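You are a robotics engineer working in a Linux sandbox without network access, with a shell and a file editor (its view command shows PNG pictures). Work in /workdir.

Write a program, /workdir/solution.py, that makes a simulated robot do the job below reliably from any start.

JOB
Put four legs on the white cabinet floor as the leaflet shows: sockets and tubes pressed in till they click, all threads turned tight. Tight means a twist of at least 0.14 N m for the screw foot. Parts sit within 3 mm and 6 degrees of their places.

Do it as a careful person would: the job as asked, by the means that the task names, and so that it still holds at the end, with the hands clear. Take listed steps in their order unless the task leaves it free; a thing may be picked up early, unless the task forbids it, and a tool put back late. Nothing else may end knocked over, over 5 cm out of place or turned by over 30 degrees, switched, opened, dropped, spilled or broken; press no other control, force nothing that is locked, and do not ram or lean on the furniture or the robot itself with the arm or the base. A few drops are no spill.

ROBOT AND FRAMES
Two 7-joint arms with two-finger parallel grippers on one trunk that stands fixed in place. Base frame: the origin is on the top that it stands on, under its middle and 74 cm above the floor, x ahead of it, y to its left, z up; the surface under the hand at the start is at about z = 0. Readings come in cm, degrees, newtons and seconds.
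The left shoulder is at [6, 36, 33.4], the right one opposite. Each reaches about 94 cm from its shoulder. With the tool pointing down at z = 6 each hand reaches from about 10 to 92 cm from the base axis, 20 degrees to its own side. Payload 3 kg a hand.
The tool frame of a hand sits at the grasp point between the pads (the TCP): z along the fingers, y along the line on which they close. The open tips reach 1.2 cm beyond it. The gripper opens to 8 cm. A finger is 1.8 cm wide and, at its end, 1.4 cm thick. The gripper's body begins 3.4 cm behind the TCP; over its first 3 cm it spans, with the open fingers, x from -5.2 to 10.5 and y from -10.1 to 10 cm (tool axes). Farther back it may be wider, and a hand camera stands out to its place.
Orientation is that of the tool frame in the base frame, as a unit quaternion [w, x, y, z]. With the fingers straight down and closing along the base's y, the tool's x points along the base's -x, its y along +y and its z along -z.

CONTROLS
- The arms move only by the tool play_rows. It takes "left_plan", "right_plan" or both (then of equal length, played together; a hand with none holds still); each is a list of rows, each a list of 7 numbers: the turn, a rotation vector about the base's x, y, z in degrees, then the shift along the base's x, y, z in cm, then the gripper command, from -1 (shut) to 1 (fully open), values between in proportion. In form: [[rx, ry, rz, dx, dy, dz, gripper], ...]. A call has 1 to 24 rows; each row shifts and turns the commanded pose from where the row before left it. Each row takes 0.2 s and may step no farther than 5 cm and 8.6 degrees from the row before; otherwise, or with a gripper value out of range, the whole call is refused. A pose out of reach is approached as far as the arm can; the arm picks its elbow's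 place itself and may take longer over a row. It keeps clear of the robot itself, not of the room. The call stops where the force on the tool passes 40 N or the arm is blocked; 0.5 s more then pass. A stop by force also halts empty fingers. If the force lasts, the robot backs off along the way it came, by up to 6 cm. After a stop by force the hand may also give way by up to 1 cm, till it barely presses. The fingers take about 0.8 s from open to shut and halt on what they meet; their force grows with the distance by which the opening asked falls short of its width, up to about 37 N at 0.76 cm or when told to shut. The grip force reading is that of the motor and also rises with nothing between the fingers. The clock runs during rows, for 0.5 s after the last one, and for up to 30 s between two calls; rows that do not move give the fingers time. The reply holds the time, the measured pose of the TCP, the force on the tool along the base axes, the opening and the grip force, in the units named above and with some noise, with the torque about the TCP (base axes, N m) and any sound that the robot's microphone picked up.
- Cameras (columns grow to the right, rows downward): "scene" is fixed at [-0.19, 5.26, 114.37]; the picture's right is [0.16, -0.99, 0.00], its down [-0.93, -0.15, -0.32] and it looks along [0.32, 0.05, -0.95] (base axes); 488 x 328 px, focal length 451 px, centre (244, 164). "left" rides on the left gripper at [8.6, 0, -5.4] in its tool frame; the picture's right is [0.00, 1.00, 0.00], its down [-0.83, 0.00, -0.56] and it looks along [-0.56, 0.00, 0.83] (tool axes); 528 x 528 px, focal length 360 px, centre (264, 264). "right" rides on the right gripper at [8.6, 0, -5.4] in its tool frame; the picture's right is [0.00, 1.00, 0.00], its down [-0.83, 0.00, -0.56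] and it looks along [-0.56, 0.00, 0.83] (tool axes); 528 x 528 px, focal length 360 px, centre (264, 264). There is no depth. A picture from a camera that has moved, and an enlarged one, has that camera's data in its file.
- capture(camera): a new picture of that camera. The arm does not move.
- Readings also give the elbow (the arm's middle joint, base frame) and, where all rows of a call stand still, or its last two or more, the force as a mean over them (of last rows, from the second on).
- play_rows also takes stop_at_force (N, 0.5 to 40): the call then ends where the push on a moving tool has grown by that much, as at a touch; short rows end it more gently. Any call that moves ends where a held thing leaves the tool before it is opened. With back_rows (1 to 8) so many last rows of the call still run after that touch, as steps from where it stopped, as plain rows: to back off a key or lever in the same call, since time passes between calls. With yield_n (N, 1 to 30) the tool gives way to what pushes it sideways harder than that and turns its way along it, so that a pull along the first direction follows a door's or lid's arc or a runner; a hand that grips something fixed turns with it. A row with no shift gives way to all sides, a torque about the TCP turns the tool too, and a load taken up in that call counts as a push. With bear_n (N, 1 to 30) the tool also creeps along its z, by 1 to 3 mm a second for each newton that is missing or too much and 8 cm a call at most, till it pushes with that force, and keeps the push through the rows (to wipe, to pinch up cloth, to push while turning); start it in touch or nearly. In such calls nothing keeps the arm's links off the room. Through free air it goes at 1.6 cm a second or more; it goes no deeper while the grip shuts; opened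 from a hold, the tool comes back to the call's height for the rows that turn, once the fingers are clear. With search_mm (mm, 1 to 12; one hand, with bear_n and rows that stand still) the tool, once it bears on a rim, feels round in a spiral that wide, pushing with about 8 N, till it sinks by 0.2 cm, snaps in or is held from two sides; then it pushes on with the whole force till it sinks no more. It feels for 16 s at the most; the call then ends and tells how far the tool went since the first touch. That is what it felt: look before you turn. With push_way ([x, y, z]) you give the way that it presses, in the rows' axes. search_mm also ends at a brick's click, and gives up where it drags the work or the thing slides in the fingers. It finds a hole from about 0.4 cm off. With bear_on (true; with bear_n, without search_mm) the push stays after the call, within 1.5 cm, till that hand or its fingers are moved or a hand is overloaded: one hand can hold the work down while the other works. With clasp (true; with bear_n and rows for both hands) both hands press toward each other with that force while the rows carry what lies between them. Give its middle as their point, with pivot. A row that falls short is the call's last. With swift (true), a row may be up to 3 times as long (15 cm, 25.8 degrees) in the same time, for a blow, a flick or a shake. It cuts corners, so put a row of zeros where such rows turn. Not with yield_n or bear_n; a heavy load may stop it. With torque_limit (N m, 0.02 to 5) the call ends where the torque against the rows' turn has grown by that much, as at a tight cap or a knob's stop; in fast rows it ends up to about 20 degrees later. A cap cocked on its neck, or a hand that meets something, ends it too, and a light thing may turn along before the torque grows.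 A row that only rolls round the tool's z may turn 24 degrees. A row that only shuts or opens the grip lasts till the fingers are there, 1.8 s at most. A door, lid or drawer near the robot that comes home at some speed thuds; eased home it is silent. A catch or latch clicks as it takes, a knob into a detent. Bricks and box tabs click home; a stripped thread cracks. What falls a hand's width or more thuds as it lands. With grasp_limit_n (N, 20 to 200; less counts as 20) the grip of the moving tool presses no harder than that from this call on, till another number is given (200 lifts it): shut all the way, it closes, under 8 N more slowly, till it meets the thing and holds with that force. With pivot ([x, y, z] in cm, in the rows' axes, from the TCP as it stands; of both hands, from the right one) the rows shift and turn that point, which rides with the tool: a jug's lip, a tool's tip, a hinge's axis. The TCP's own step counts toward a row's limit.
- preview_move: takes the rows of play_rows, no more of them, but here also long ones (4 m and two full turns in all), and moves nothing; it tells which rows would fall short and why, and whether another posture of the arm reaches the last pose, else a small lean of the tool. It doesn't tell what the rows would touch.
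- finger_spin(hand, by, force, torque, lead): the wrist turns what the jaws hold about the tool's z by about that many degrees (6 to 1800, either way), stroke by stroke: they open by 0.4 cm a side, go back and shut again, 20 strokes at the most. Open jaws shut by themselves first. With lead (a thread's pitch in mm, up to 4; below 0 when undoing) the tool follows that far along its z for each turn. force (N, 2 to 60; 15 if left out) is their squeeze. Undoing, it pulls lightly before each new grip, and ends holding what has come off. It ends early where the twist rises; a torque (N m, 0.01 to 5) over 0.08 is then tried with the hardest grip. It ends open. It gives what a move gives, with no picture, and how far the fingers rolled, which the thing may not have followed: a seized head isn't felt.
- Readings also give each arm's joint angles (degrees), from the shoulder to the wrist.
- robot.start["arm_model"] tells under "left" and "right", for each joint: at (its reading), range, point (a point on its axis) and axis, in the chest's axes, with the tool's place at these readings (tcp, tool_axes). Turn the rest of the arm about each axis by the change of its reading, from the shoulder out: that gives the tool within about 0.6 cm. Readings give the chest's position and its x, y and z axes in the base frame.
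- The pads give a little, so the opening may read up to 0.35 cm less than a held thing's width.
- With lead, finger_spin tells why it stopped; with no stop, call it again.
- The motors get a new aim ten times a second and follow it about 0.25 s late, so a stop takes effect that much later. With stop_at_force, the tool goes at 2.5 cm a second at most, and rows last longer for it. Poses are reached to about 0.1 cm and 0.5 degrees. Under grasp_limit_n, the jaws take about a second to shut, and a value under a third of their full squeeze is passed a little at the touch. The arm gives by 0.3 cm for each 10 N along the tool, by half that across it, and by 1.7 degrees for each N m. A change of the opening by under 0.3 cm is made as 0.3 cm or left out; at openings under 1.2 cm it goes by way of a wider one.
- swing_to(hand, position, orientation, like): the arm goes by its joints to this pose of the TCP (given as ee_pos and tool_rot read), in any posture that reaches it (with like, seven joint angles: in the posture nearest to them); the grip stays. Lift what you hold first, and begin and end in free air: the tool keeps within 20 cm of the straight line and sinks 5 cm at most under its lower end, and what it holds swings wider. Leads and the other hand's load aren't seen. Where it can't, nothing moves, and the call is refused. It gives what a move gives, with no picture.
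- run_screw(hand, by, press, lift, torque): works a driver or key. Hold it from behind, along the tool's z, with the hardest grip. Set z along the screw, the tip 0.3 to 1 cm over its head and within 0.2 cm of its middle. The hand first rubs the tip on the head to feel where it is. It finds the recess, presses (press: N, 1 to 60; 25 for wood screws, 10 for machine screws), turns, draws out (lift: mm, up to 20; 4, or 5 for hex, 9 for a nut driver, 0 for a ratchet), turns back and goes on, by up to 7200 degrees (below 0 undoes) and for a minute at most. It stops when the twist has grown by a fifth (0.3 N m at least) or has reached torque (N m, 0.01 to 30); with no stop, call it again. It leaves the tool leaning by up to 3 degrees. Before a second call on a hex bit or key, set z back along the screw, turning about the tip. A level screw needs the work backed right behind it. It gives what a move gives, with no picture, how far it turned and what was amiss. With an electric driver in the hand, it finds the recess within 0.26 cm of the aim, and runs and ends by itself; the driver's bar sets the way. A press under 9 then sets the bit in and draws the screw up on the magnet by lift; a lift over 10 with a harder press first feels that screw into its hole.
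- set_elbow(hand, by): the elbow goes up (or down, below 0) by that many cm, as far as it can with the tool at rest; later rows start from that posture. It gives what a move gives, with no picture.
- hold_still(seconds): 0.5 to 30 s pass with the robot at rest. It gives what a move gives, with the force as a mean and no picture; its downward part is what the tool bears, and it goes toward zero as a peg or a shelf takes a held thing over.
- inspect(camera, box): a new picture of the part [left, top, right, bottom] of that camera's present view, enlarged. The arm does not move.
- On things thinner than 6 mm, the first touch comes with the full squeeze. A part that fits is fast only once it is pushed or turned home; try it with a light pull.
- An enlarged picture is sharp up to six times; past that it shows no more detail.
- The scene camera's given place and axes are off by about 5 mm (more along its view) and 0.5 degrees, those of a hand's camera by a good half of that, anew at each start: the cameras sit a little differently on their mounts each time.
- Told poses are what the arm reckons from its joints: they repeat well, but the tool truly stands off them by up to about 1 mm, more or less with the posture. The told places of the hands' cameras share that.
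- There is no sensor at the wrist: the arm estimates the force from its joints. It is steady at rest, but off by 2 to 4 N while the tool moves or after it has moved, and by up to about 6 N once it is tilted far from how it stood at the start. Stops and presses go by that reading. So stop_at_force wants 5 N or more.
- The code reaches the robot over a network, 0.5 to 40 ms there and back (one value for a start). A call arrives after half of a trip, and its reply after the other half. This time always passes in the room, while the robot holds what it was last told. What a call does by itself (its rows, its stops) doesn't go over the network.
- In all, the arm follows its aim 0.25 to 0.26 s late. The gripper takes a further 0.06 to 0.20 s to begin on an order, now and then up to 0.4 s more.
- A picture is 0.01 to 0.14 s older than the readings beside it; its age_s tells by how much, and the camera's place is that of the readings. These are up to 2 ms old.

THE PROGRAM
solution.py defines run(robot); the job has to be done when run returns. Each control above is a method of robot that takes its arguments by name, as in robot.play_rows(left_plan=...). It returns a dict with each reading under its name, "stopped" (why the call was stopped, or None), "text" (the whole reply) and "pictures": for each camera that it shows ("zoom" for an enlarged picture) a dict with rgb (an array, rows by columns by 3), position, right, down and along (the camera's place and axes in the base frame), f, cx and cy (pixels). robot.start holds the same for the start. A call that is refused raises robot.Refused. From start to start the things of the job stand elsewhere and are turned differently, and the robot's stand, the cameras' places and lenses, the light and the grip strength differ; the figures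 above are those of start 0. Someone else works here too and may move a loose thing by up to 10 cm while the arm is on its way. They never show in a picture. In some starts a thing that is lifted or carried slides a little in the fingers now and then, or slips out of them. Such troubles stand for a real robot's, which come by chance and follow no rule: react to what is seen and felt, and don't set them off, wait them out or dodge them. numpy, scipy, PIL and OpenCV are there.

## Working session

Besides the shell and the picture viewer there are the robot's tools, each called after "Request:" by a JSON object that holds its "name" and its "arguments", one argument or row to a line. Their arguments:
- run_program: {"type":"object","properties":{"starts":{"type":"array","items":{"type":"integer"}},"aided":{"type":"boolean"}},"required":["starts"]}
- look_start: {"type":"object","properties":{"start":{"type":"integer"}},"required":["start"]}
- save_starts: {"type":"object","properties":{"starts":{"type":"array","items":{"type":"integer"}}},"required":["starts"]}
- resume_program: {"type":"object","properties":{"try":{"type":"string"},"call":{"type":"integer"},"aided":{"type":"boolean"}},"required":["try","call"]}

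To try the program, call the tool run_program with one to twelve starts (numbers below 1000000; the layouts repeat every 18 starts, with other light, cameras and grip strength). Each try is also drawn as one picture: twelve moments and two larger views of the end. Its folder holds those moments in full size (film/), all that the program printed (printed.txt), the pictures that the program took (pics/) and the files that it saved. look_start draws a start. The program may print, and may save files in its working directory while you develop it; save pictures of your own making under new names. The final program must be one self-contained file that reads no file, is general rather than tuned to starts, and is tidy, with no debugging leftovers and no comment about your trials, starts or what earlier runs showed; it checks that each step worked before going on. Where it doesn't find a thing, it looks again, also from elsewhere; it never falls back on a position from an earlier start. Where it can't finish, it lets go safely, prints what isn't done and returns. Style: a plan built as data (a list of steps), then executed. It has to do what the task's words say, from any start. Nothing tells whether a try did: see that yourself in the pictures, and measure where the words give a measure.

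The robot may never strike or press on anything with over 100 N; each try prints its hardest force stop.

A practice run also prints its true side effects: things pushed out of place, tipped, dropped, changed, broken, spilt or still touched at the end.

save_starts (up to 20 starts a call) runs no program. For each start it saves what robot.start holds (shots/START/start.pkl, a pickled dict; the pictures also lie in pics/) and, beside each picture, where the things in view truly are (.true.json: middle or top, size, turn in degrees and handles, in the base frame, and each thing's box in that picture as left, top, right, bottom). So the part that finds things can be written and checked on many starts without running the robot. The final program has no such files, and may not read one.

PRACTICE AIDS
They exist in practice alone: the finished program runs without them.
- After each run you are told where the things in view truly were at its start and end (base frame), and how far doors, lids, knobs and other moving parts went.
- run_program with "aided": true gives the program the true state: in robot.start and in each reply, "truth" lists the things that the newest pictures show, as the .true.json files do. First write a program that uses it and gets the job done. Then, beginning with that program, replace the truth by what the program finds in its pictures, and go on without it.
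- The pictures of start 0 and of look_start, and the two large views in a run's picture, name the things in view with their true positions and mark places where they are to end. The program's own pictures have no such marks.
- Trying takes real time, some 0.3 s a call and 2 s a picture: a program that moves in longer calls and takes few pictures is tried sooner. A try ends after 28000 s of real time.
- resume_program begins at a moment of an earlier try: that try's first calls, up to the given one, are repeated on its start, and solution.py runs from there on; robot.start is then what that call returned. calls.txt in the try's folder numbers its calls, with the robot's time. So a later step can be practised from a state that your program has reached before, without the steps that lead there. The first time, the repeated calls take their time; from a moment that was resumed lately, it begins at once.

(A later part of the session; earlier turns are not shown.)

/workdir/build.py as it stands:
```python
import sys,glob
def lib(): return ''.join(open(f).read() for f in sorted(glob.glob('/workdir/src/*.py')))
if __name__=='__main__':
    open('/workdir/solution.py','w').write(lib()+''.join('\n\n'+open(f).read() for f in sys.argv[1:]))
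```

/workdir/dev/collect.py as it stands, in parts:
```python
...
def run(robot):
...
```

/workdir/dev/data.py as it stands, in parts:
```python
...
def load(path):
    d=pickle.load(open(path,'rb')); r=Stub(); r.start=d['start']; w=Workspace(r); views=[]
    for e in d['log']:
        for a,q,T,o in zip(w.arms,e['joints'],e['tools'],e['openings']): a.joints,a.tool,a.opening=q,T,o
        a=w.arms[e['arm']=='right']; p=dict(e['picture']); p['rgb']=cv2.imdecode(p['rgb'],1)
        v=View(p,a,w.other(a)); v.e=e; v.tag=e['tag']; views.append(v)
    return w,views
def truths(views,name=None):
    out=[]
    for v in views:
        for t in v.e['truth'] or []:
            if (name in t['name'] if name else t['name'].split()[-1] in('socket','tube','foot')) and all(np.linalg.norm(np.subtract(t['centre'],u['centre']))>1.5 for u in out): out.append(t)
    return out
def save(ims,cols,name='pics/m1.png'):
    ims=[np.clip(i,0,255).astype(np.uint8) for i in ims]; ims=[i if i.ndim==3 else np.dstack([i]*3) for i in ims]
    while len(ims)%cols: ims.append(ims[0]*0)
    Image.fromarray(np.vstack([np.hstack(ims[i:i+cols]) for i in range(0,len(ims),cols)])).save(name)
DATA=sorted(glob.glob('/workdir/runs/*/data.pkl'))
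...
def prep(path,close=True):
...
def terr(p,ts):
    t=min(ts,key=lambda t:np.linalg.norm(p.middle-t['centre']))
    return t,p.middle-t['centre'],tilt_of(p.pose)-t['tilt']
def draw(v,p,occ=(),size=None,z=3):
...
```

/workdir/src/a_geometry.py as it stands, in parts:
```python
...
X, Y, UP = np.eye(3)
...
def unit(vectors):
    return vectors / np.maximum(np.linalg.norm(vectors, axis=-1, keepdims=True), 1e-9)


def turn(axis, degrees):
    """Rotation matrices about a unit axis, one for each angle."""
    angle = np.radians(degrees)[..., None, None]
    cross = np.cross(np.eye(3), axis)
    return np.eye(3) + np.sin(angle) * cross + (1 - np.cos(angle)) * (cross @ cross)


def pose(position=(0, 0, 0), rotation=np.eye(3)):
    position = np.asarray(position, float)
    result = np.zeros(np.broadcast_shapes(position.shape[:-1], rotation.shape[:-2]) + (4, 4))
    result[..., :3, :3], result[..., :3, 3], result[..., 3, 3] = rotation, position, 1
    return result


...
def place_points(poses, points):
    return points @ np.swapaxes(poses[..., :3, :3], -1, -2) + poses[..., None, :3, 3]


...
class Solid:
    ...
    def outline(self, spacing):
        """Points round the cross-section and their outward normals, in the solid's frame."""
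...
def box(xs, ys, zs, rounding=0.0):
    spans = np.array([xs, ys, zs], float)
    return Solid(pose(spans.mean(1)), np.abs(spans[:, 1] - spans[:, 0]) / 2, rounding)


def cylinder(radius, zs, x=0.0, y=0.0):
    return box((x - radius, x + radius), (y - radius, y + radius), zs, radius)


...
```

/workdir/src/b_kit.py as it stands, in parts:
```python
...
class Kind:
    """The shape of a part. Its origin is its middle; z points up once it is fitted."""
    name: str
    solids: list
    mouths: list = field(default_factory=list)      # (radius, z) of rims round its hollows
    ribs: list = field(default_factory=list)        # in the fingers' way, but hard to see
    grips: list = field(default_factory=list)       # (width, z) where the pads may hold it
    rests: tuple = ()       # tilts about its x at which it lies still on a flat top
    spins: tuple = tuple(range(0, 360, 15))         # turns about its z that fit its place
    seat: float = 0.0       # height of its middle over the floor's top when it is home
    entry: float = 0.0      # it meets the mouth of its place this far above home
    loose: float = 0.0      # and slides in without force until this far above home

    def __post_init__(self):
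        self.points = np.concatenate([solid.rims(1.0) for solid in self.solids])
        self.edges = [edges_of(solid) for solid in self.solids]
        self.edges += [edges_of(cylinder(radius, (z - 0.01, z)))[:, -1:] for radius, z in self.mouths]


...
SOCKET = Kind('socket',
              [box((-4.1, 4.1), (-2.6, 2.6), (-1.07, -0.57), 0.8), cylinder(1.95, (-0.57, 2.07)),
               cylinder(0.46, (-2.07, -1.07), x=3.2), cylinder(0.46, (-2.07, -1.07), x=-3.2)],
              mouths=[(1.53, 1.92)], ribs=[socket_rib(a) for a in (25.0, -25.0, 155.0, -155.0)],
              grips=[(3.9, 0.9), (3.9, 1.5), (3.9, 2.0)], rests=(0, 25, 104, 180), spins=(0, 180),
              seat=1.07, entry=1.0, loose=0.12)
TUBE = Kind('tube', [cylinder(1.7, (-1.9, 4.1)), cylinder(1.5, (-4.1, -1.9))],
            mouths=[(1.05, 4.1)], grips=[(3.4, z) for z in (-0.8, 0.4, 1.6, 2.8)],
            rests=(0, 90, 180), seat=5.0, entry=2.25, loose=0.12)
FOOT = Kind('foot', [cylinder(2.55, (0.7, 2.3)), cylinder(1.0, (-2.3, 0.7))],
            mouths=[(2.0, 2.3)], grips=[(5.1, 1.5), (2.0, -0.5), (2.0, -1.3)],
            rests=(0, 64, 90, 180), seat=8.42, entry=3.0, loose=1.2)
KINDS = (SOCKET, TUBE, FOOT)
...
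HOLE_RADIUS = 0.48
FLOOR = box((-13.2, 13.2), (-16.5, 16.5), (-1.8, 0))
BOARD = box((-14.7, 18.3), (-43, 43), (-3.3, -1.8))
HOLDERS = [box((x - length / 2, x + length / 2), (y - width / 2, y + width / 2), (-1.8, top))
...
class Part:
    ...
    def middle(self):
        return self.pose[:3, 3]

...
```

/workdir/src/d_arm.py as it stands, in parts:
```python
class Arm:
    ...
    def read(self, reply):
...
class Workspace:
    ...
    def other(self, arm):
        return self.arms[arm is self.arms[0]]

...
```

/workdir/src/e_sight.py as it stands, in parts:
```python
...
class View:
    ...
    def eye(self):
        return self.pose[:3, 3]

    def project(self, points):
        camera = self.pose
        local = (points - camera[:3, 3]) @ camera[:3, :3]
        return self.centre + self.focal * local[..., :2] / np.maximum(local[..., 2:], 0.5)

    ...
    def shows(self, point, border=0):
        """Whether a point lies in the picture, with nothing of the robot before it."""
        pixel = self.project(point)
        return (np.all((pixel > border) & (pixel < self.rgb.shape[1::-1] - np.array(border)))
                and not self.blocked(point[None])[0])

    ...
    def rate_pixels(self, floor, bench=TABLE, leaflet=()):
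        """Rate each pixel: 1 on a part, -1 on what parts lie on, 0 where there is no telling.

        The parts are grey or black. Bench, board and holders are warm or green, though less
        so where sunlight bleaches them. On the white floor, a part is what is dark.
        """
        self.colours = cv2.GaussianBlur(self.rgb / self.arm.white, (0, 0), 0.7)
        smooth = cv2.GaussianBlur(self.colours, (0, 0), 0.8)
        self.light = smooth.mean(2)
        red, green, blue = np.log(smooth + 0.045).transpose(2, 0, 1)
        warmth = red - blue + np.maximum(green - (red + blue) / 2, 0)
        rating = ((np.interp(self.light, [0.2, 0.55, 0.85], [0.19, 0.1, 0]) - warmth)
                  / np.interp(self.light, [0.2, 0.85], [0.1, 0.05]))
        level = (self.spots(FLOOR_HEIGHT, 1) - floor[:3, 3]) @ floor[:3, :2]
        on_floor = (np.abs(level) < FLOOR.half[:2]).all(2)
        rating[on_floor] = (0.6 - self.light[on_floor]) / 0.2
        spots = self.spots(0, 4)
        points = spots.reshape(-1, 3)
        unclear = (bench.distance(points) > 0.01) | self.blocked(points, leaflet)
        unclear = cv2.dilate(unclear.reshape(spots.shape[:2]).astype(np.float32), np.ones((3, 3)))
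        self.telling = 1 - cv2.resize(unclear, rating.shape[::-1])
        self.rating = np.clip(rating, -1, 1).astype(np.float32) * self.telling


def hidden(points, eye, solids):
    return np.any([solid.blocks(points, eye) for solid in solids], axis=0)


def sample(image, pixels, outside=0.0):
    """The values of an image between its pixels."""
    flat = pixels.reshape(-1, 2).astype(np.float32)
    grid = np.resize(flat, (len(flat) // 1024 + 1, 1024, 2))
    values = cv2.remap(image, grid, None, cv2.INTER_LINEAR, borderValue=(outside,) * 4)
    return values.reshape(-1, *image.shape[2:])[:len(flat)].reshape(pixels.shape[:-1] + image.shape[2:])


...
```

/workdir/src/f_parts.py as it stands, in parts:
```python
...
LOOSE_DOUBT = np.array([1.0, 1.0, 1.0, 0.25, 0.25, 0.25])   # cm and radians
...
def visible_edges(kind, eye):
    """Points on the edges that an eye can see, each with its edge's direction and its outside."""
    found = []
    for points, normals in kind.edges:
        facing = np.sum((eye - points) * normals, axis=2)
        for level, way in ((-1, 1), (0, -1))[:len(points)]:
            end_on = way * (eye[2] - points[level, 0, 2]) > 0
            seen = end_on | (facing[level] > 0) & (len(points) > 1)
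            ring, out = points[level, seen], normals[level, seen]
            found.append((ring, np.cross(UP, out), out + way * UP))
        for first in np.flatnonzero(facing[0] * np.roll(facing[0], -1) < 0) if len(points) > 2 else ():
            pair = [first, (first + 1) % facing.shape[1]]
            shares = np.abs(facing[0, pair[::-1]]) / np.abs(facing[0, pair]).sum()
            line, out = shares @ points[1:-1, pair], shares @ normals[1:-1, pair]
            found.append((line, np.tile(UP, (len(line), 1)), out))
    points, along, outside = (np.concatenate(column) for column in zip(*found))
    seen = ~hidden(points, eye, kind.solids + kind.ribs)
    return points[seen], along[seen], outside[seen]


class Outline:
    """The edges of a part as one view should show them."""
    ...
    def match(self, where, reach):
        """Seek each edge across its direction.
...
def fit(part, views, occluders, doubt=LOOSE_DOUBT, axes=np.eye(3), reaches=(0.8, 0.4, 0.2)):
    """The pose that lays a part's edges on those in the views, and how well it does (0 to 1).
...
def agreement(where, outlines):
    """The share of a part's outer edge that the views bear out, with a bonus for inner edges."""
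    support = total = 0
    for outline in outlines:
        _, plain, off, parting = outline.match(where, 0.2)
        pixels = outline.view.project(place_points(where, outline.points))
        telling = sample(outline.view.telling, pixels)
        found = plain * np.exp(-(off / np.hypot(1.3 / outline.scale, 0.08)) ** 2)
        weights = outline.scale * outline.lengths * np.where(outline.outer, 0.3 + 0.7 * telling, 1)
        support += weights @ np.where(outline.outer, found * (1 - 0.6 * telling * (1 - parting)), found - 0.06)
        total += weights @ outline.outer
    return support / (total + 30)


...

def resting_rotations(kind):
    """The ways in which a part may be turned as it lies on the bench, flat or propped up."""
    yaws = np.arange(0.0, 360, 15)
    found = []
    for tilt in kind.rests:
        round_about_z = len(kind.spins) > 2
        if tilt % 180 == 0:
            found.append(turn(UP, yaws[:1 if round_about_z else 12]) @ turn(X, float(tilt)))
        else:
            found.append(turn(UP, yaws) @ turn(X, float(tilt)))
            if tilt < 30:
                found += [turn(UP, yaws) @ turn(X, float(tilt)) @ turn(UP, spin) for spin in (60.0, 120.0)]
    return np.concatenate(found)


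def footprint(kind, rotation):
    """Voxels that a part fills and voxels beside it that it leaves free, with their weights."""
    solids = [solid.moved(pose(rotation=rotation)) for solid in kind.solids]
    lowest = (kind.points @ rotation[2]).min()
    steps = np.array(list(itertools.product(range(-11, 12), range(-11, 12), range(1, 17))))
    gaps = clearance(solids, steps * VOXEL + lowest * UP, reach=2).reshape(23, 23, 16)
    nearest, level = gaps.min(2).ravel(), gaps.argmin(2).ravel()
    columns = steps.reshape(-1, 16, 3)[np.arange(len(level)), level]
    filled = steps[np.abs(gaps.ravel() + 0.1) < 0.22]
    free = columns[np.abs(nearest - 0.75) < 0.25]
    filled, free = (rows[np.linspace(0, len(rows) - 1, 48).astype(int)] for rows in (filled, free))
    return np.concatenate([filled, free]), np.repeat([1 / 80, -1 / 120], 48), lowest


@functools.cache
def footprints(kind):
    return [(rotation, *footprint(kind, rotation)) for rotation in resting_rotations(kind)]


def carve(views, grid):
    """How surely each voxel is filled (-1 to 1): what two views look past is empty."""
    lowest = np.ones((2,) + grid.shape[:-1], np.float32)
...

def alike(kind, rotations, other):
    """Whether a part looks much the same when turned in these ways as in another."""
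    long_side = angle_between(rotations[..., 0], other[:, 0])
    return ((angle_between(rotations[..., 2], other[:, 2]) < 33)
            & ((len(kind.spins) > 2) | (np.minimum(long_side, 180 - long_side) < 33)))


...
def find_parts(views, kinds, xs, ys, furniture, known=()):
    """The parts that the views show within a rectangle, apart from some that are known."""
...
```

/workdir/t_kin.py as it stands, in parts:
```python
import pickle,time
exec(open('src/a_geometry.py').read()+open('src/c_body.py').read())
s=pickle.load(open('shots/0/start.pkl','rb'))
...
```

View /workdir/pics/m1.png

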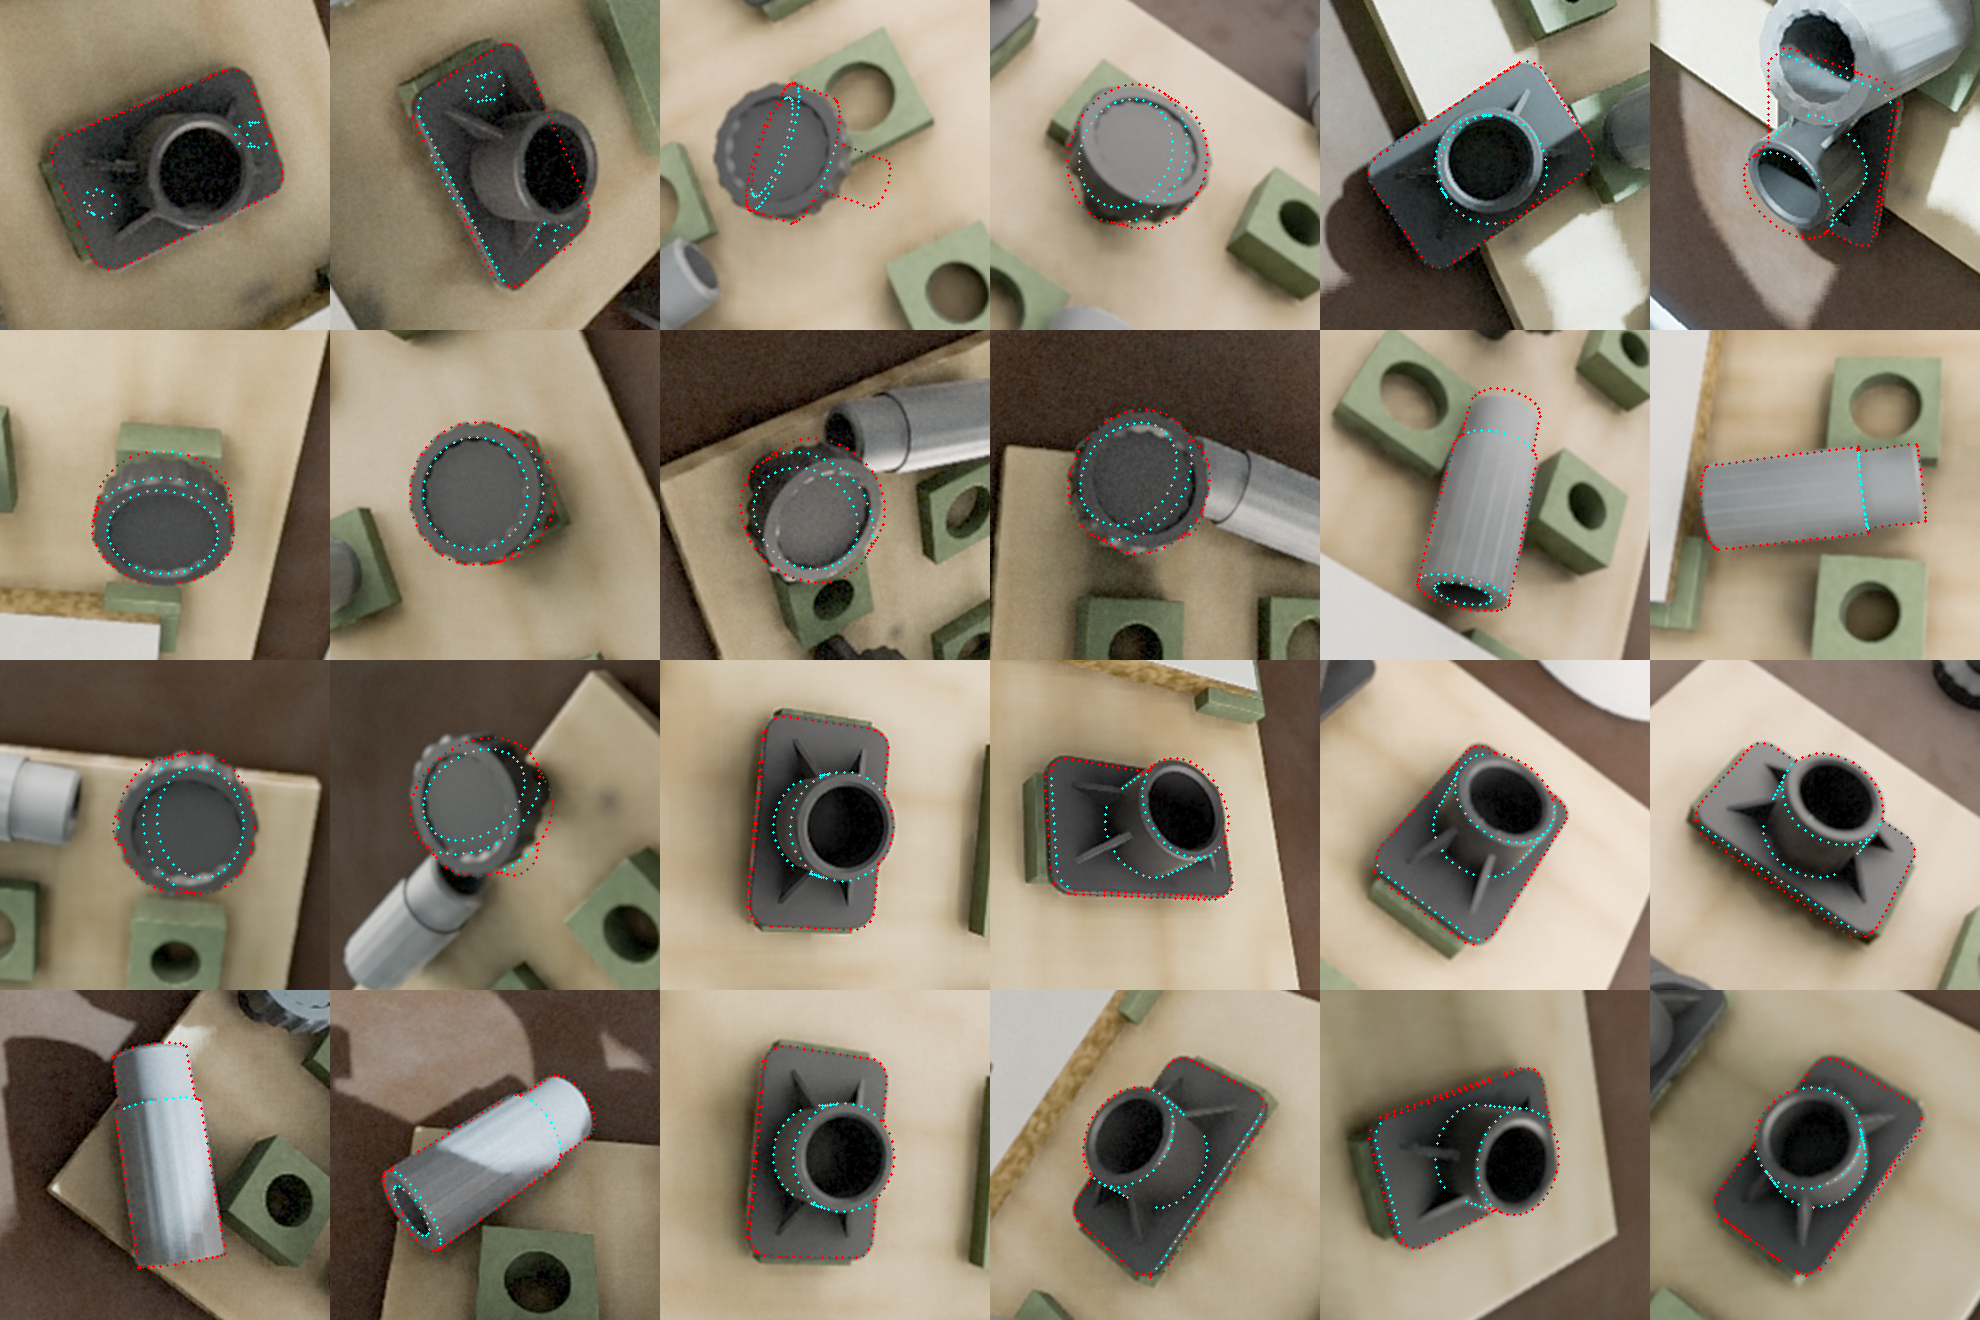

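```bash
cd /workdir && python - <<'EOF'
s=open('src/f_parts.py').read()
a=s.index('def resting_rotations('); b=s.index('def footprint(')
s=s[:a]+'''def resting_rotations(kind, tilt):
    """The ways in which a part may be turned while it lies at some tilt, flat or propped up."""
    yaws = turn(UP, np.arange(0.0, 360, 15))
    if tilt % 180 == 0:
        return yaws[:1 if kind.round else 12] @ turn(X, tilt)
    spins = [0.0] if kind.round or tilt > 45 else [0.0, 60.0, 120.0]
    return (yaws[:, None] @ turn(X, tilt) @ turn(UP, spins)).reshape(-1, 3, 3)


'''+s[b:]
s=s.replace('''def footprints(kind):
    return [(rotation, *footprint(kind, rotation)) for rotation in resting_rotations(kind)]
''','''def footprints(kind):
    """For each way of resting: its tilt, rotation, voxels, and the height of the part's middle."""
    rows = [(tilt, rotation, *footprint(kind, rotation))
            for tilt in kind.rests for rotation in resting_rotations(kind, tilt)]
    return [np.array(column) for column in zip(*rows)]
''')
s=s.replace('''"""Voxels that a part fills and voxels beside it that it leaves free, with their weights."""''','''"""Voxels that a part fills, as many beside it that it leaves free, and its middle's height."""''')
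s=s.replace('''    filled, free = (rows[np.linspace(0, len(rows) - 1, 48).astype(int)] for rows in (filled, free))
    return np.concatenate([filled, free]), np.repeat([1 / 80, -1 / 120], 48), lowest
''','''    return [rows[np.linspace(0, len(rows) - 1, 48).astype(int)] for rows in (filled, free)], -lowest
''')
a=s.index('    found = []\n    for kind in kinds if'); b=s.index('def alike(')
s=s[:a]+'''    places, found = grid[tuple(seeds.T)], []
    for kind in kinds if len(seeds) else ():
        tilts, rotations, voxels, heights = footprints(kind)
        scores = np.array([filled.ravel()[(seeds @ strides)[:, None, None] + shape @ strides].mean(2)
                           @ [0.6, -0.4] for shape in voxels])
        while (best := scores.max()) > 0.35:
            near = np.linalg.norm((places - places[np.argmax(scores.max(0))])[:, :2], axis=1) < 3
            for tilt in np.repeat(kind.rests, 2):
                shape, seed = np.unravel_index(np.argmax(scores * np.outer(tilts == tilt, near)), scores.shape)
                if tilts[shape] == tilt and near[seed] and scores[shape, seed] > best - 0.35:
                    where = pose(places[seed] + heights[shape] * UP, rotations[shape])
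                    found.append((scores[shape, seed], Part(kind, where)))
                scores[np.ix_((tilts == tilt) & alike(kind, rotations, rotations[shape]), near)] = 0
            scores[:, near] = 0
    return [part for score, part in found if not any(
        rival > score + 0.35 and np.linalg.norm(other.middle - part.middle) < 3.5 for rival, other in found)]


'''+s[b:]
s=s.replace("((len(kind.spins) > 2) | (np","(kind.round | (np")
s=s.replace('''    seen = ~hidden(points, eye, kind.solids + kind.ribs)''','''    seen = ~hidden(points + 0.2 * unit(eye - points) * (inner[:, None]), eye, kind.solids + kind.ribs)''') if False else s
open('src/f_parts.py','w').write(s)
s=open('src/b_kit.py').read()
s=s.replace("    spins: tuple = tuple(range(0, 360, 15))         # turns about its z that fit its place\n","    round: bool = True      # it fits at any turn about its z; else at two, half a turn apart\n")
s=s.replace("spins=(0, 180)","round=False").replace("mouths=[(1.53, 1.92)]","mouths=[(1.58, 2.07)]")
s=s.replace("(-16.5, 16.5), (-1.8, 0))","(-16.5, 16.5), (-9, 0))").replace("(-43, 43), (-3.3, -1.8))","(-43, 43), (-9, -1.8))")
open('src/b_kit.py','w').write(s)
s=open('src/a_geometry.py').read()
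s=s.replace("angle = np.radians(degrees)[..., None, None]","angle = np.radians(degrees)[..., None, None]")
open('src/a_geometry.py','w').write(s)
EOF
cat > t_dims.py <<'EOF'
import build,sys; exec(build.lib()); exec(open('dev/data.py').read())
import collections
acc=collections.defaultdict(list); errs=collections.defaultdict(list)
try: cache=pickle.load(open('/tmp/close.pkl','rb'))
except Exception: cache=None
for path in DATA:
    w,views=prep(path); ts=truths(views)
    for t in ts:
        c=np.array(t['centre']); vs=[v for v in views if v.tag=='close' and np.linalg.norm(v.e['at']-c)<1]
        kind=[k for k in KINDS if k.name in t['name']][0]
        if t['tilt']==0: p=Part(kind,pose(c,turn(UP,t['yaw']+90.)))
        else:
            ps=find_parts(vs,[kind],c[0]+np.array([-2,2]),c[1]+np.array([-2,2]),w.furniture)
            if not ps: continue
            p=ps[0]
        p.pose,q=fit(p,vs,w.furniture,doubt=np.array([.3,.3,.03,.01,.01,.05]) if t['tilt']==0 else LOOSE_DOUBT,reaches=(0.3,0.2))
        for v in vs:
            o=Outline(p,v,w.furniture); _,plain,off,_=o.match(p.pose,0.25)
            for P,A,out,pl,of in zip(o.points,o.across,o.outer,plain,off):
                if pl>0.4:
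                    r=np.hypot(*P[:2]); z=round(P[2],2)
                    ends=[round(z_,2) for s in kind.solids for z_ in (s.low[2],s.high[2])]
                    acc[(kind.name,bool(out),z if z in ends else 'side',round(r,2) if r<2.58 else 'plate')].append((of,A[2],np.hypot(*A[:2])*np.sign(A[:2]@P[:2])))
for k in sorted(acc,key=str):
    a=np.array(acc[k])
    if len(a)>60: print(k,len(a),'median %.3f sd %.3f'%(np.median(a[:,0]),a[:,0].std()),'dz,dr',np.linalg.lstsq(a[:,1:],a[:,0])[0].round(3))
EOF
export OMP_NUM_THREADS=1 OPENBLAS_NUM_THREADS=1; python t_dims.py > b.txt & python t_close.py 0 1 2 3 4 5 6 7 > a.txt; wait; grep -E 'BAD|NONE|start' a.txt; cat b.txt
```

```text
0_start12/data.pkl
0_start13/data.pkl
   socket leg socket [27.98 36.99  4.11] [-0.02 -0.01  0.31] 1.0 0 q 0.81 riv 0.44 2 21 0.8s BAD
   tube leg tube [42.17 24.12  3.52] [-0.13  0.12  0.32] 0.9 90 q 0.64 riv 0.46 2 24 1.0s BAD
0_start14/data.pkl
   foot screw foot [46.79 36.49  3.49] [ 0.09 -0.01 -0.31] 0.2 0 q 0.57 riv 0.43 2 18 0.9s BAD
0_start15/data.pkl
0_start17/data.pkl
20_start2/data.pkl
  NONE leg socket [ 26.3 -30.7   3.8]
   tube leg tube [  1.4  -20.57   1.87] [-0.7   2.03  0.17] 0.0 90 q 0.39 riv 0.28 2 23 1.2s BAD
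   foot screw foot [ 41.48 -22.61   3.69] [-0.22 -0.11 -0.11] 5.0 0 q 0.55 riv 0.35 2 18 1.0s BAD
20_start7/data.pkl
   foot screw foot [ 49.88 -32.6    3.73] [-0.02  0.3  -0.07] 4.4 0 q 0.73 riv 0.44 2 15 0.9s BAD
20_start9/data.pkl
('foot', False, np.float64(0.7), np.float64(2.55)) 103 median 0.105 sd 0.138 dz,dr [0.03 0.1 ]
('foot', False, np.float64(2.3), np.float64(2.0)) 849 median -0.020 sd 0.064 dz,dr [ 0.   -0.02]
('foot', False, np.float64(2.3), np.float64(2.55)) 389 median -0.070 sd 0.113 dz,dr [0.13 0.02]
('foot', True, 'side', np.float64(0.99)) 69 median 0.051 sd 0.075 dz,dr [0.   0.07]
('foot', True, 'side', np.float64(2.55)) 639 median -0.022 sd 0.073 dz,dr [ 0.   -0.02]
('foot', True, np.float64(-2.3), np.float64(1.0)) 218 median -0.087 sd 0.093 dz,dr [ 0.09 -0.04]
('foot', True, np.float64(0.7), np.float64(2.55)) 1219 median -0.100 sd 0.100 dz,dr [ 0.12 -0.07]
('foot', True, np.float64(2.3), np.float64(2.0)) 65 median -0.068 sd 0.077 dz,dr [-0.08  0.45]
('foot', True, np.float64(2.3), np.float64(2.55)) 2240 median -0.075 sd 0.081 dz,dr [-0.11 -0.04]
('socket', False, 'side', np.float64(1.94)) 214 median 0.033 sd 0.067 dz,dr [0.   0.03]
('socket', False, 'side', np.float64(1.95)) 246 median 0.022 sd 0.054 dz,dr [0.   0.02]
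('socket', False, np.float64(-0.57), 'plate') 374 median 0.035 sd 0.107 dz,dr [0.05 0.1 ]
('socket', False, np.float64(-0.57), np.float64(1.95)) 187 median -0.016 sd 0.050 dz,dr [0.08 0.01]
('socket', False, np.float64(2.07), np.float64(1.58)) 1699 median -0.068 sd 0.093 dz,dr [-0.02 -0.06]
('socket', False, np.float64(2.07), np.float64(1.95)) 732 median 0.004 sd 0.099 dz,dr [ 0.02 -0.01]
('socket', True, 'side', 'plate') 74 median 0.046 sd 0.050 dz,dr [0.   0.04]
('socket', True, 'side', np.float64(1.95)) 61 median 0.002 sd 0.071 dz,dr [0. 0.]
('socket', True, np.float64(-0.57), 'plate') 3578 median 0.044 sd 0.058 dz,dr [-0.04  0.06]
('socket', True, np.float64(-1.07), 'plate') 1814 median -0.030 sd 0.076 dz,dr [ 0.07 -0.02]
('socket', True, np.float64(2.07), np.float64(1.95)) 936 median -0.039 sd 0.077 dz,dr [-0.08  0.01]
('tube', False, np.float64(-1.9), np.float64(1.5)) 96 median 0.050 sd 0.068 dz,dr [0.04 0.04]
('tube', False, np.float64(-1.9), np.float64(1.7)) 119 median 0.013 sd 0.064 dz,dr [-0.03  0.02]
('tube', False, np.float64(-4.1), np.float64(1.5)) 67 median 0.109 sd 0.129 dz,dr [-0.1   0.04]
('tube', False, np.float64(4.1), np.float64(1.05)) 523 median -0.004 sd 0.065 dz,dr [-0.03 -0.  ]
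('tube', False, np.float64(4.1), np.float64(1.7)) 208 median -0.025 sd 0.140 dz,dr [ 0.1  -0.08]
('tube', True, 'side', np.float64(1.49)) 310 median 0.024 sd 0.053 dz,dr [0.   0.02]
('tube', True, 'side', np.float64(1.5)) 298 median 0.023 sd 0.060 dz,dr [0.   0.03]
('tube', True, 'side', np.float64(1.69)) 1299 median 0.042 sd 0.060 dz,dr [0.   0.04]
('tube', True, 'side', np.float64(1.7)) 1258 median 0.027 sd 0.064 dz,dr [0.   0.03]
('tube', True, np.float64(-1.9), np.float64(1.7)) 508 median 0.020 sd 0.081 dz,dr [-0.03  0.01]
('tube', True, np.float64(-4.1), np.float64(1.5)) 776 median -0.057 sd 0.087 dz,dr [ 0.05 -0.07]
('tube', True, np.float64(4.1), np.float64(1.05)) 124 median 0.015 sd 0.087 dz,dr [ 0.01 -0.  ]
('tube', True, np.float64(4.1), np.float64(1.7)) 1327 median -0.022 sd 0.078 dz,dr [-0.04 -0.01]
```

```bash
cd /workdir && python - <<'EOF'
s=open('src/b_kit.py').read()
s=s.replace("box((-4.1, 4.1), (-2.6, 2.6), (-1.07, -0.57), 0.8), cylinder(1.95, (-0.57, 2.07))","box((-4.13, 4.13), (-2.63, 2.63), (-1.05, -0.59), 0.8), cylinder(1.95, (-0.59, 2.02))")
s=s.replace("mouths=[(1.58, 2.07)]","mouths=[(1.52, 2.02)]")
s=s.replace("[cylinder(1.7, (-1.9, 4.1)), cylinder(1.5, (-4.1, -1.9))]","[cylinder(1.72, (-1.9, 4.06)), cylinder(1.5, (-4.04, -1.9))]").replace("mouths=[(1.05, 4.1)]","mouths=[(1.05, 4.08)]")
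s=s.replace("[cylinder(2.55, (0.7, 2.3)), cylinder(1.0, (-2.3, 0.7))]","[cylinder(2.51, (0.8, 2.2)), cylinder(1.0, (-2.22, 0.8))]").replace("mouths=[(2.0, 2.3)]","mouths=[(1.98, 2.28)]")
open('src/b_kit.py','w').write(s)
EOF
cat > t.py <<'EOF'
import build; exec(build.lib()); exec(open('dev/data.py').read())
w,views=prep(DATA[5]); ims=[]
for c in ([26.3,-30.7,3.8],[2.1,-22.6,1.7],[41.7,-22.5,3.8]):
    for v in views:
        if v.tag=='close' and np.linalg.norm(v.e['at']-c)<1:
            ims+=[v.rgb[64:464,64:464],(v.rating[64:464,64:464]+1)*127]
save(ims,4)
EOF
python t.py
```

```text
(no output)
```

View /workdir/pics/m1.png

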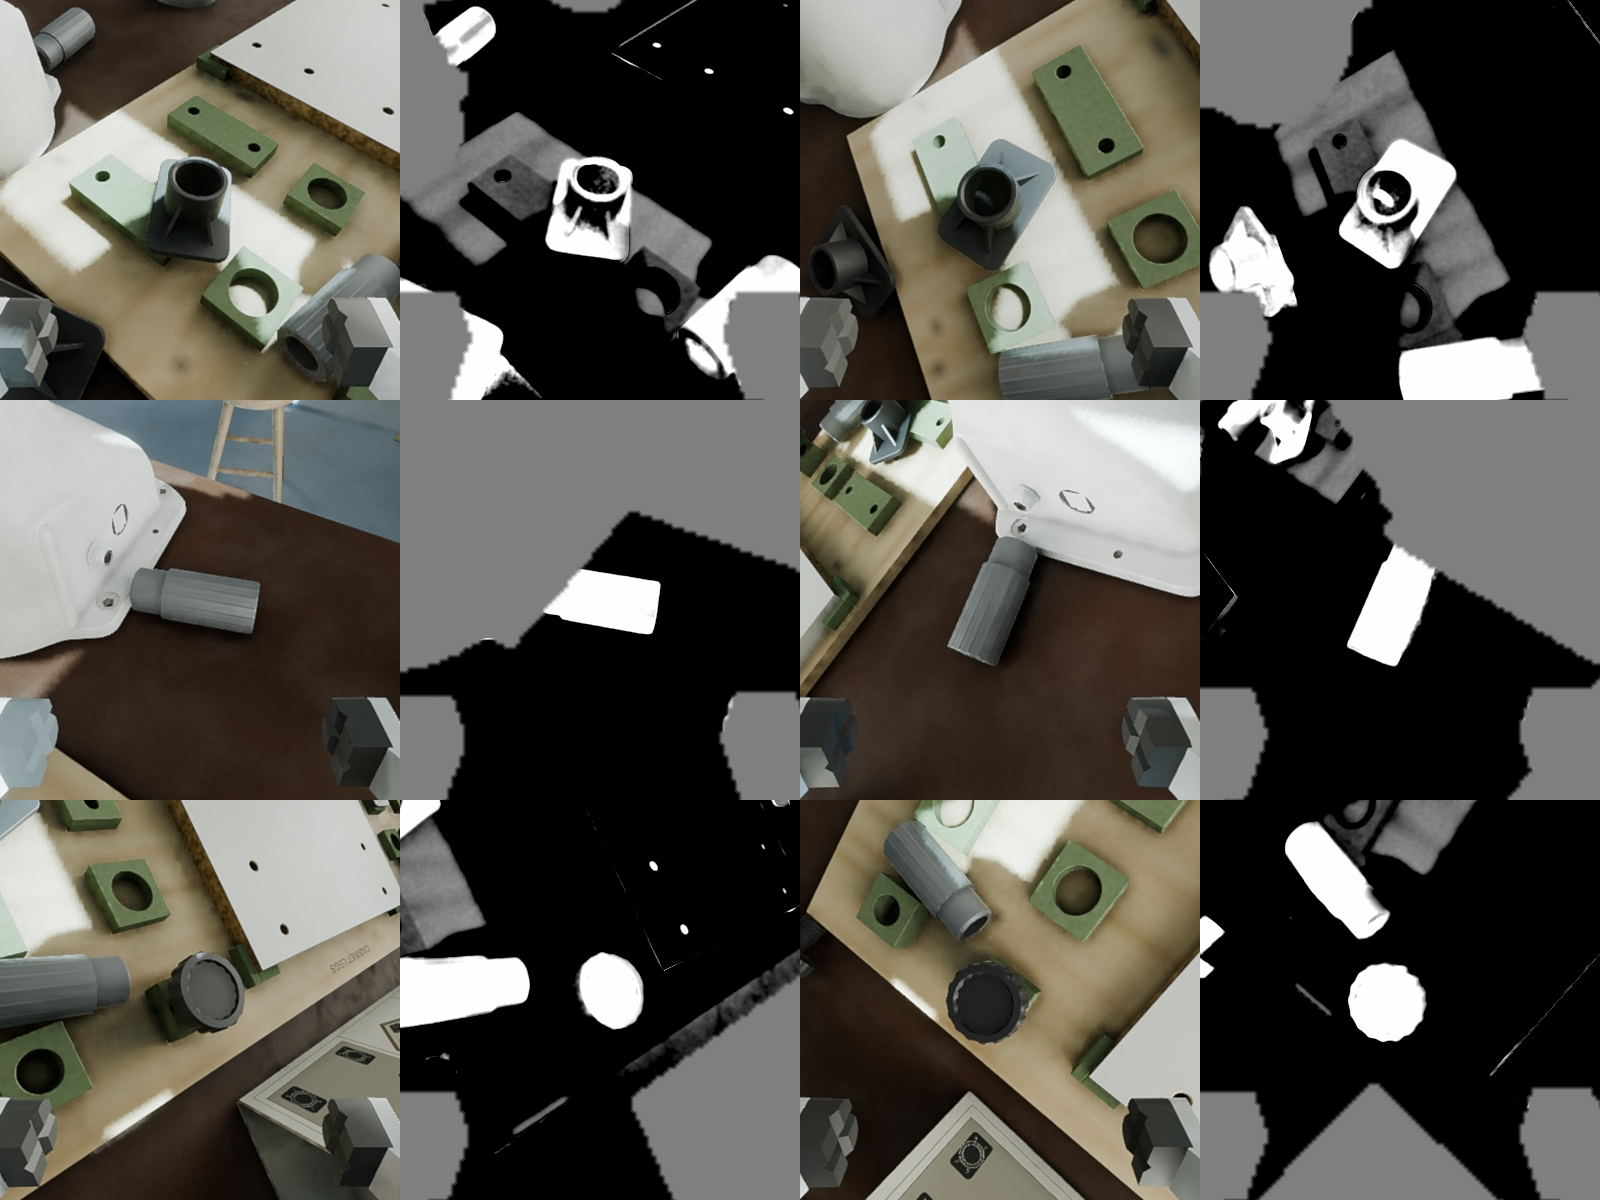

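```bash
cd /workdir && python - <<'EOF'
s=open('src/e_sight.py').read()
s=s.replace("np.interp(self.light, [0.2, 0.55, 0.85], [0.19, 0.1, 0])","np.interp(self.light, [0.2, 0.55, 0.85, 1.1], [0.2, 0.11, 0, -0.04])")
s=s.replace('''        spots = self.spots(0, 4)
''','''        ground = cv2.morphologyEx((rating < 0.3).astype(np.uint8), cv2.MORPH_OPEN, np.ones((3, 3)))
        _, patches, stats, _ = cv2.connectedComponentsWithStats(ground, connectivity=4)
        enclosed = stats[:, cv2.CC_STAT_AREA] < 10 * (self.focal / self.eye[2]) ** 2
        rating[enclosed[patches] & (self.light < 0.4)] = 1      # hollows, lit by the warm ground
        spots = self.spots(0, 4)
''')
open('src/e_sight.py','w').write(s)
s=open('src/f_parts.py').read()
s=s.replace('''        pixels = outline.view.project(place_points(where, outline.points))
        telling = sample(outline.view.telling, pixels)
''','''        pixels = outline.view.project(place_points(where, outline.points - 0.3 * outline.across))
        telling, inside = sample(outline.view.telling, pixels), sample(outline.view.rating, pixels)
''')
s=s.replace('''        support += weights @ np.where(outline.outer, found * (1 - 0.6 * telling * (1 - parting)), found - 0.06)
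''','''        outer = found * (1 - 0.6 * telling * (1 - parting)) + np.minimum(inside, 0) / 2
        support += weights @ np.where(outline.outer, outer, found - 0.06)
''')
open('src/f_parts.py','w').write(s)
EOF
export OMP_NUM_THREADS=1 OPENBLAS_NUM_THREADS=1; python t_close.py 0 1 2 3 > a.txt & python t_close.py 4 5 6 7 > b.txt; wait; cat a.txt b.txt | grep -E 'BAD|NONE|start'; cat a.txt b.txt | python -c "
import sys,re
import numpy as np
R={}
for l in sys.stdin:
    m=re.match(r'\s+(\w+) .*\] \[(.*)\] (\S+) (\d+) q (\S+) riv (\S+)',l)
    if m: R.setdefault(m[1],[]).append([*map(float,m[2].split()),float(m[3]),float(m[5]),float(m[5])-float(m[6])])
np.set_printoptions(precision=2,suppress=True)
for k,a in R.items(): a=np.array(a); print(k,a.mean(0),a.std(0),a.min(0))
"
cat > t_surv.py <<'EOF'
import build,sys; exec(build.lib()); exec(open('dev/data.py').read())
ims=[]
for path in [DATA[int(i)] for i in sys.argv[1:]]:
    w,views=prep(path,False); ts=truths(views); sv=[v for v in views if v.tag!='close']
    t2=time.time()
    ps=find_parts(sv,KINDS,np.array([w.bench.low[0],w.bench.high[0]]),np.array([w.bench.low[1],w.bench.high[1]]),w.furniture)
    print(path[-18:],len(ps),len(find_parts.rated),time.time()-t2,np.array([p.quality for p in ps]))
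    for p in ps:
        t,d,a=terr(p,ts); 
        riv=max([q for q,o in find_parts.rated if np.linalg.norm(o.middle-p.middle)<3 and (o.kind is not p.kind or not alike(p.kind,o.pose[:3,:3],p.pose[:3,:3]))]+[0])
        if p.kind.name not in t['name'] or np.abs(d).max()>0.6 or abs(a)>10 or p.quality<0.4:
            print('  ',p.kind.name,t['name'],p.middle,d,round(a,1),t['tilt'],'q %.2f riv %.2f'%(p.quality,riv))
            v=min([v for v in sv if v.shows(p.middle)],key=lambda v:np.linalg.norm(v.eye-p.middle)); ims.append(draw(v,p,w.furniture))
if ims: save(ims[:24],6,'pics/m%d.png'%(1+int(sys.argv[1])//4))
EOF
python t_surv.py 0 1 2 3 > a.txt & python t_surv.py 4 5 6 7 > b.txt; wait; cat a.txt b.txt
```

```text
0_start12/data.pkl
0_start13/data.pkl
   tube leg tube [42.17 24.1   3.5 ] [-0.13  0.1   0.3 ] 0.4 90 q 0.67 riv 0.49 2 27 1.2s BAD
0_start14/data.pkl
0_start15/data.pkl
0_start17/data.pkl
20_start2/data.pkl
   tube leg tube [16.9  49.39  2.09] [ 0.2  -0.01  0.39] 13.2 90 q 0.45 riv 0.28 2 18 0.8s BAD
20_start7/data.pkl
20_start9/data.pkl
socket [-0.05  0.02  0.09  0.51  0.88  0.55] [0.07 0.08 0.09 0.86 0.09 0.08] [-0.14 -0.12 -0.18 -1.6   0.67  0.42]
tube [-0.03  0.05  0.09  0.45  0.71  0.25] [0.08 0.09 0.12 2.53 0.14 0.1 ] [-0.19 -0.11 -0.18 -2.6   0.38  0.01]
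foot [-0.03  0.04  0.01  0.98  0.71  0.41] [0.08 0.1  0.08 1.31 0.09 0.11] [-0.15 -0.13 -0.15 -2.2   0.49  0.21]
0_start12/data.pkl 12 259 25.276978254318237 [0.87 0.78 0.78 0.73 0.66 0.62 0.6  0.6  0.58 0.56 0.47 0.44]
0_start13/data.pkl 12 226 21.495436191558838 [0.96 0.92 0.91 0.89 0.88 0.84 0.84 0.74 0.72 0.64 0.51 0.45]
0_start14/data.pkl 12 237 18.370787382125854 [1.01 0.96 0.84 0.81 0.81 0.75 0.69 0.65 0.62 0.56 0.56 0.54]
0_start15/data.pkl 12 279 21.952738285064697 [0.95 0.94 0.93 0.93 0.81 0.76 0.74 0.73 0.71 0.7  0.68 0.57]
0_start17/data.pkl 12 237 22.983654975891113 [1.03 1.02 0.87 0.86 0.84 0.83 0.79 0.77 0.74 0.74 0.62 0.44]
20_start2/data.pkl 12 257 23.189016103744507 [0.97 0.93 0.78 0.76 0.73 0.72 0.72 0.64 0.58 0.57 0.44 0.2 ]
   foot leg socket [ 24.59 -29.19   3.35] [-1.71  1.51 -0.45] 55.2 5 q 0.20 riv 0.10
20_start7/data.pkl 12 222 18.486673831939697 [1.04 1.02 1.01 0.97 0.94 0.94 0.87 0.85 0.79 0.79 0.67 0.62]
20_start9/data.pkl 12 259 20.056129217147827 [1.06 0.98 0.91 0.91 0.8  0.77 0.71 0.69 0.68 0.63 0.59 0.49]
```

```bash
cd /workdir && cat > t.py <<'EOF'
import build; exec(build.lib()); exec(open('dev/data.py').read())
w,views=prep(DATA[5],False); ims=[]; sv=[v for v in views if v.tag!='close']
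c=np.array([26.3,-30.7,3.8])
for v in sv:
    if v.shows(c):
        u=v.project(c); h=7*v.focal/np.linalg.norm(v.eye-c); z=132/h; M=np.array([[z,0,132-z*u[0]],[0,z,132-z*u[1]]])
        ims+=[cv2.warpAffine(v.rgb,M,(264,264)),cv2.warpAffine((v.rating+1)*127,M,(264,264))]
save(ims,6)
import cProfile,pstats
cProfile.run('ps=find_parts(sv,KINDS,np.array([10,50.]),np.array([-50,0.]),w.furniture)','/tmp/p'); pstats.Stats('/tmp/p').sort_stats('cumtime').print_stats(22)
EOF
python t.py | cut -c1-150
```

```text
Mon Dec 28 13:48:18 2026    /tmp/p

         4053062 function calls (4050350 primitive calls) in 9.761 seconds

   Ordered by: cumulative time
   List reduced from 210 to 22 due to restriction <22>

   ncalls  tottime  percall  cumtime  percall filename:lineno(function)
        1    0.000    0.000    9.760    9.760 {built-in method builtins.exec}
        1    0.000    0.000    9.760    9.760 <string>:1(<module>)
        1    0.004    0.004    9.760    9.760 <string>:1135(find_parts)
       83    0.185    0.002    8.000    0.096 <string>:998(fit)
      996    0.093    0.000    5.215    0.005 <string>:951(__init__)
     3472    0.045    0.000    4.430    0.001 <string>:788(hidden)
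    39444    1.650    0.000    4.339    0.000 <string>:110(blocks)
     1480    0.088    0.000    3.631    0.002 <string>:752(blocked)
     3320    0.657    0.000    2.172    0.001 <string>:967(match)
   245008    1.595    0.000    1.595    0.000 {method 'reduce' of 'numpy.ufunc' objects}
      996    0.305    0.000    1.471    0.001 <string>:928(visible_edges)
        1    0.048    0.048    1.117    1.117 <string>:1092(guesses)
        3    0.001    0.000    0.811    0.270 <string>:1070(footprints)
      196    0.183    0.001    0.807    0.004 <string>:1057(footprint)
    39444    0.766    0.000    0.766    0.000 {method 'sort' of 'numpy.ndarray' objects}
     1245    0.009    0.000    0.579    0.000 <string>:746(shows)
     7334    0.041    0.000    0.485    0.000 <string>:792(sample)
```

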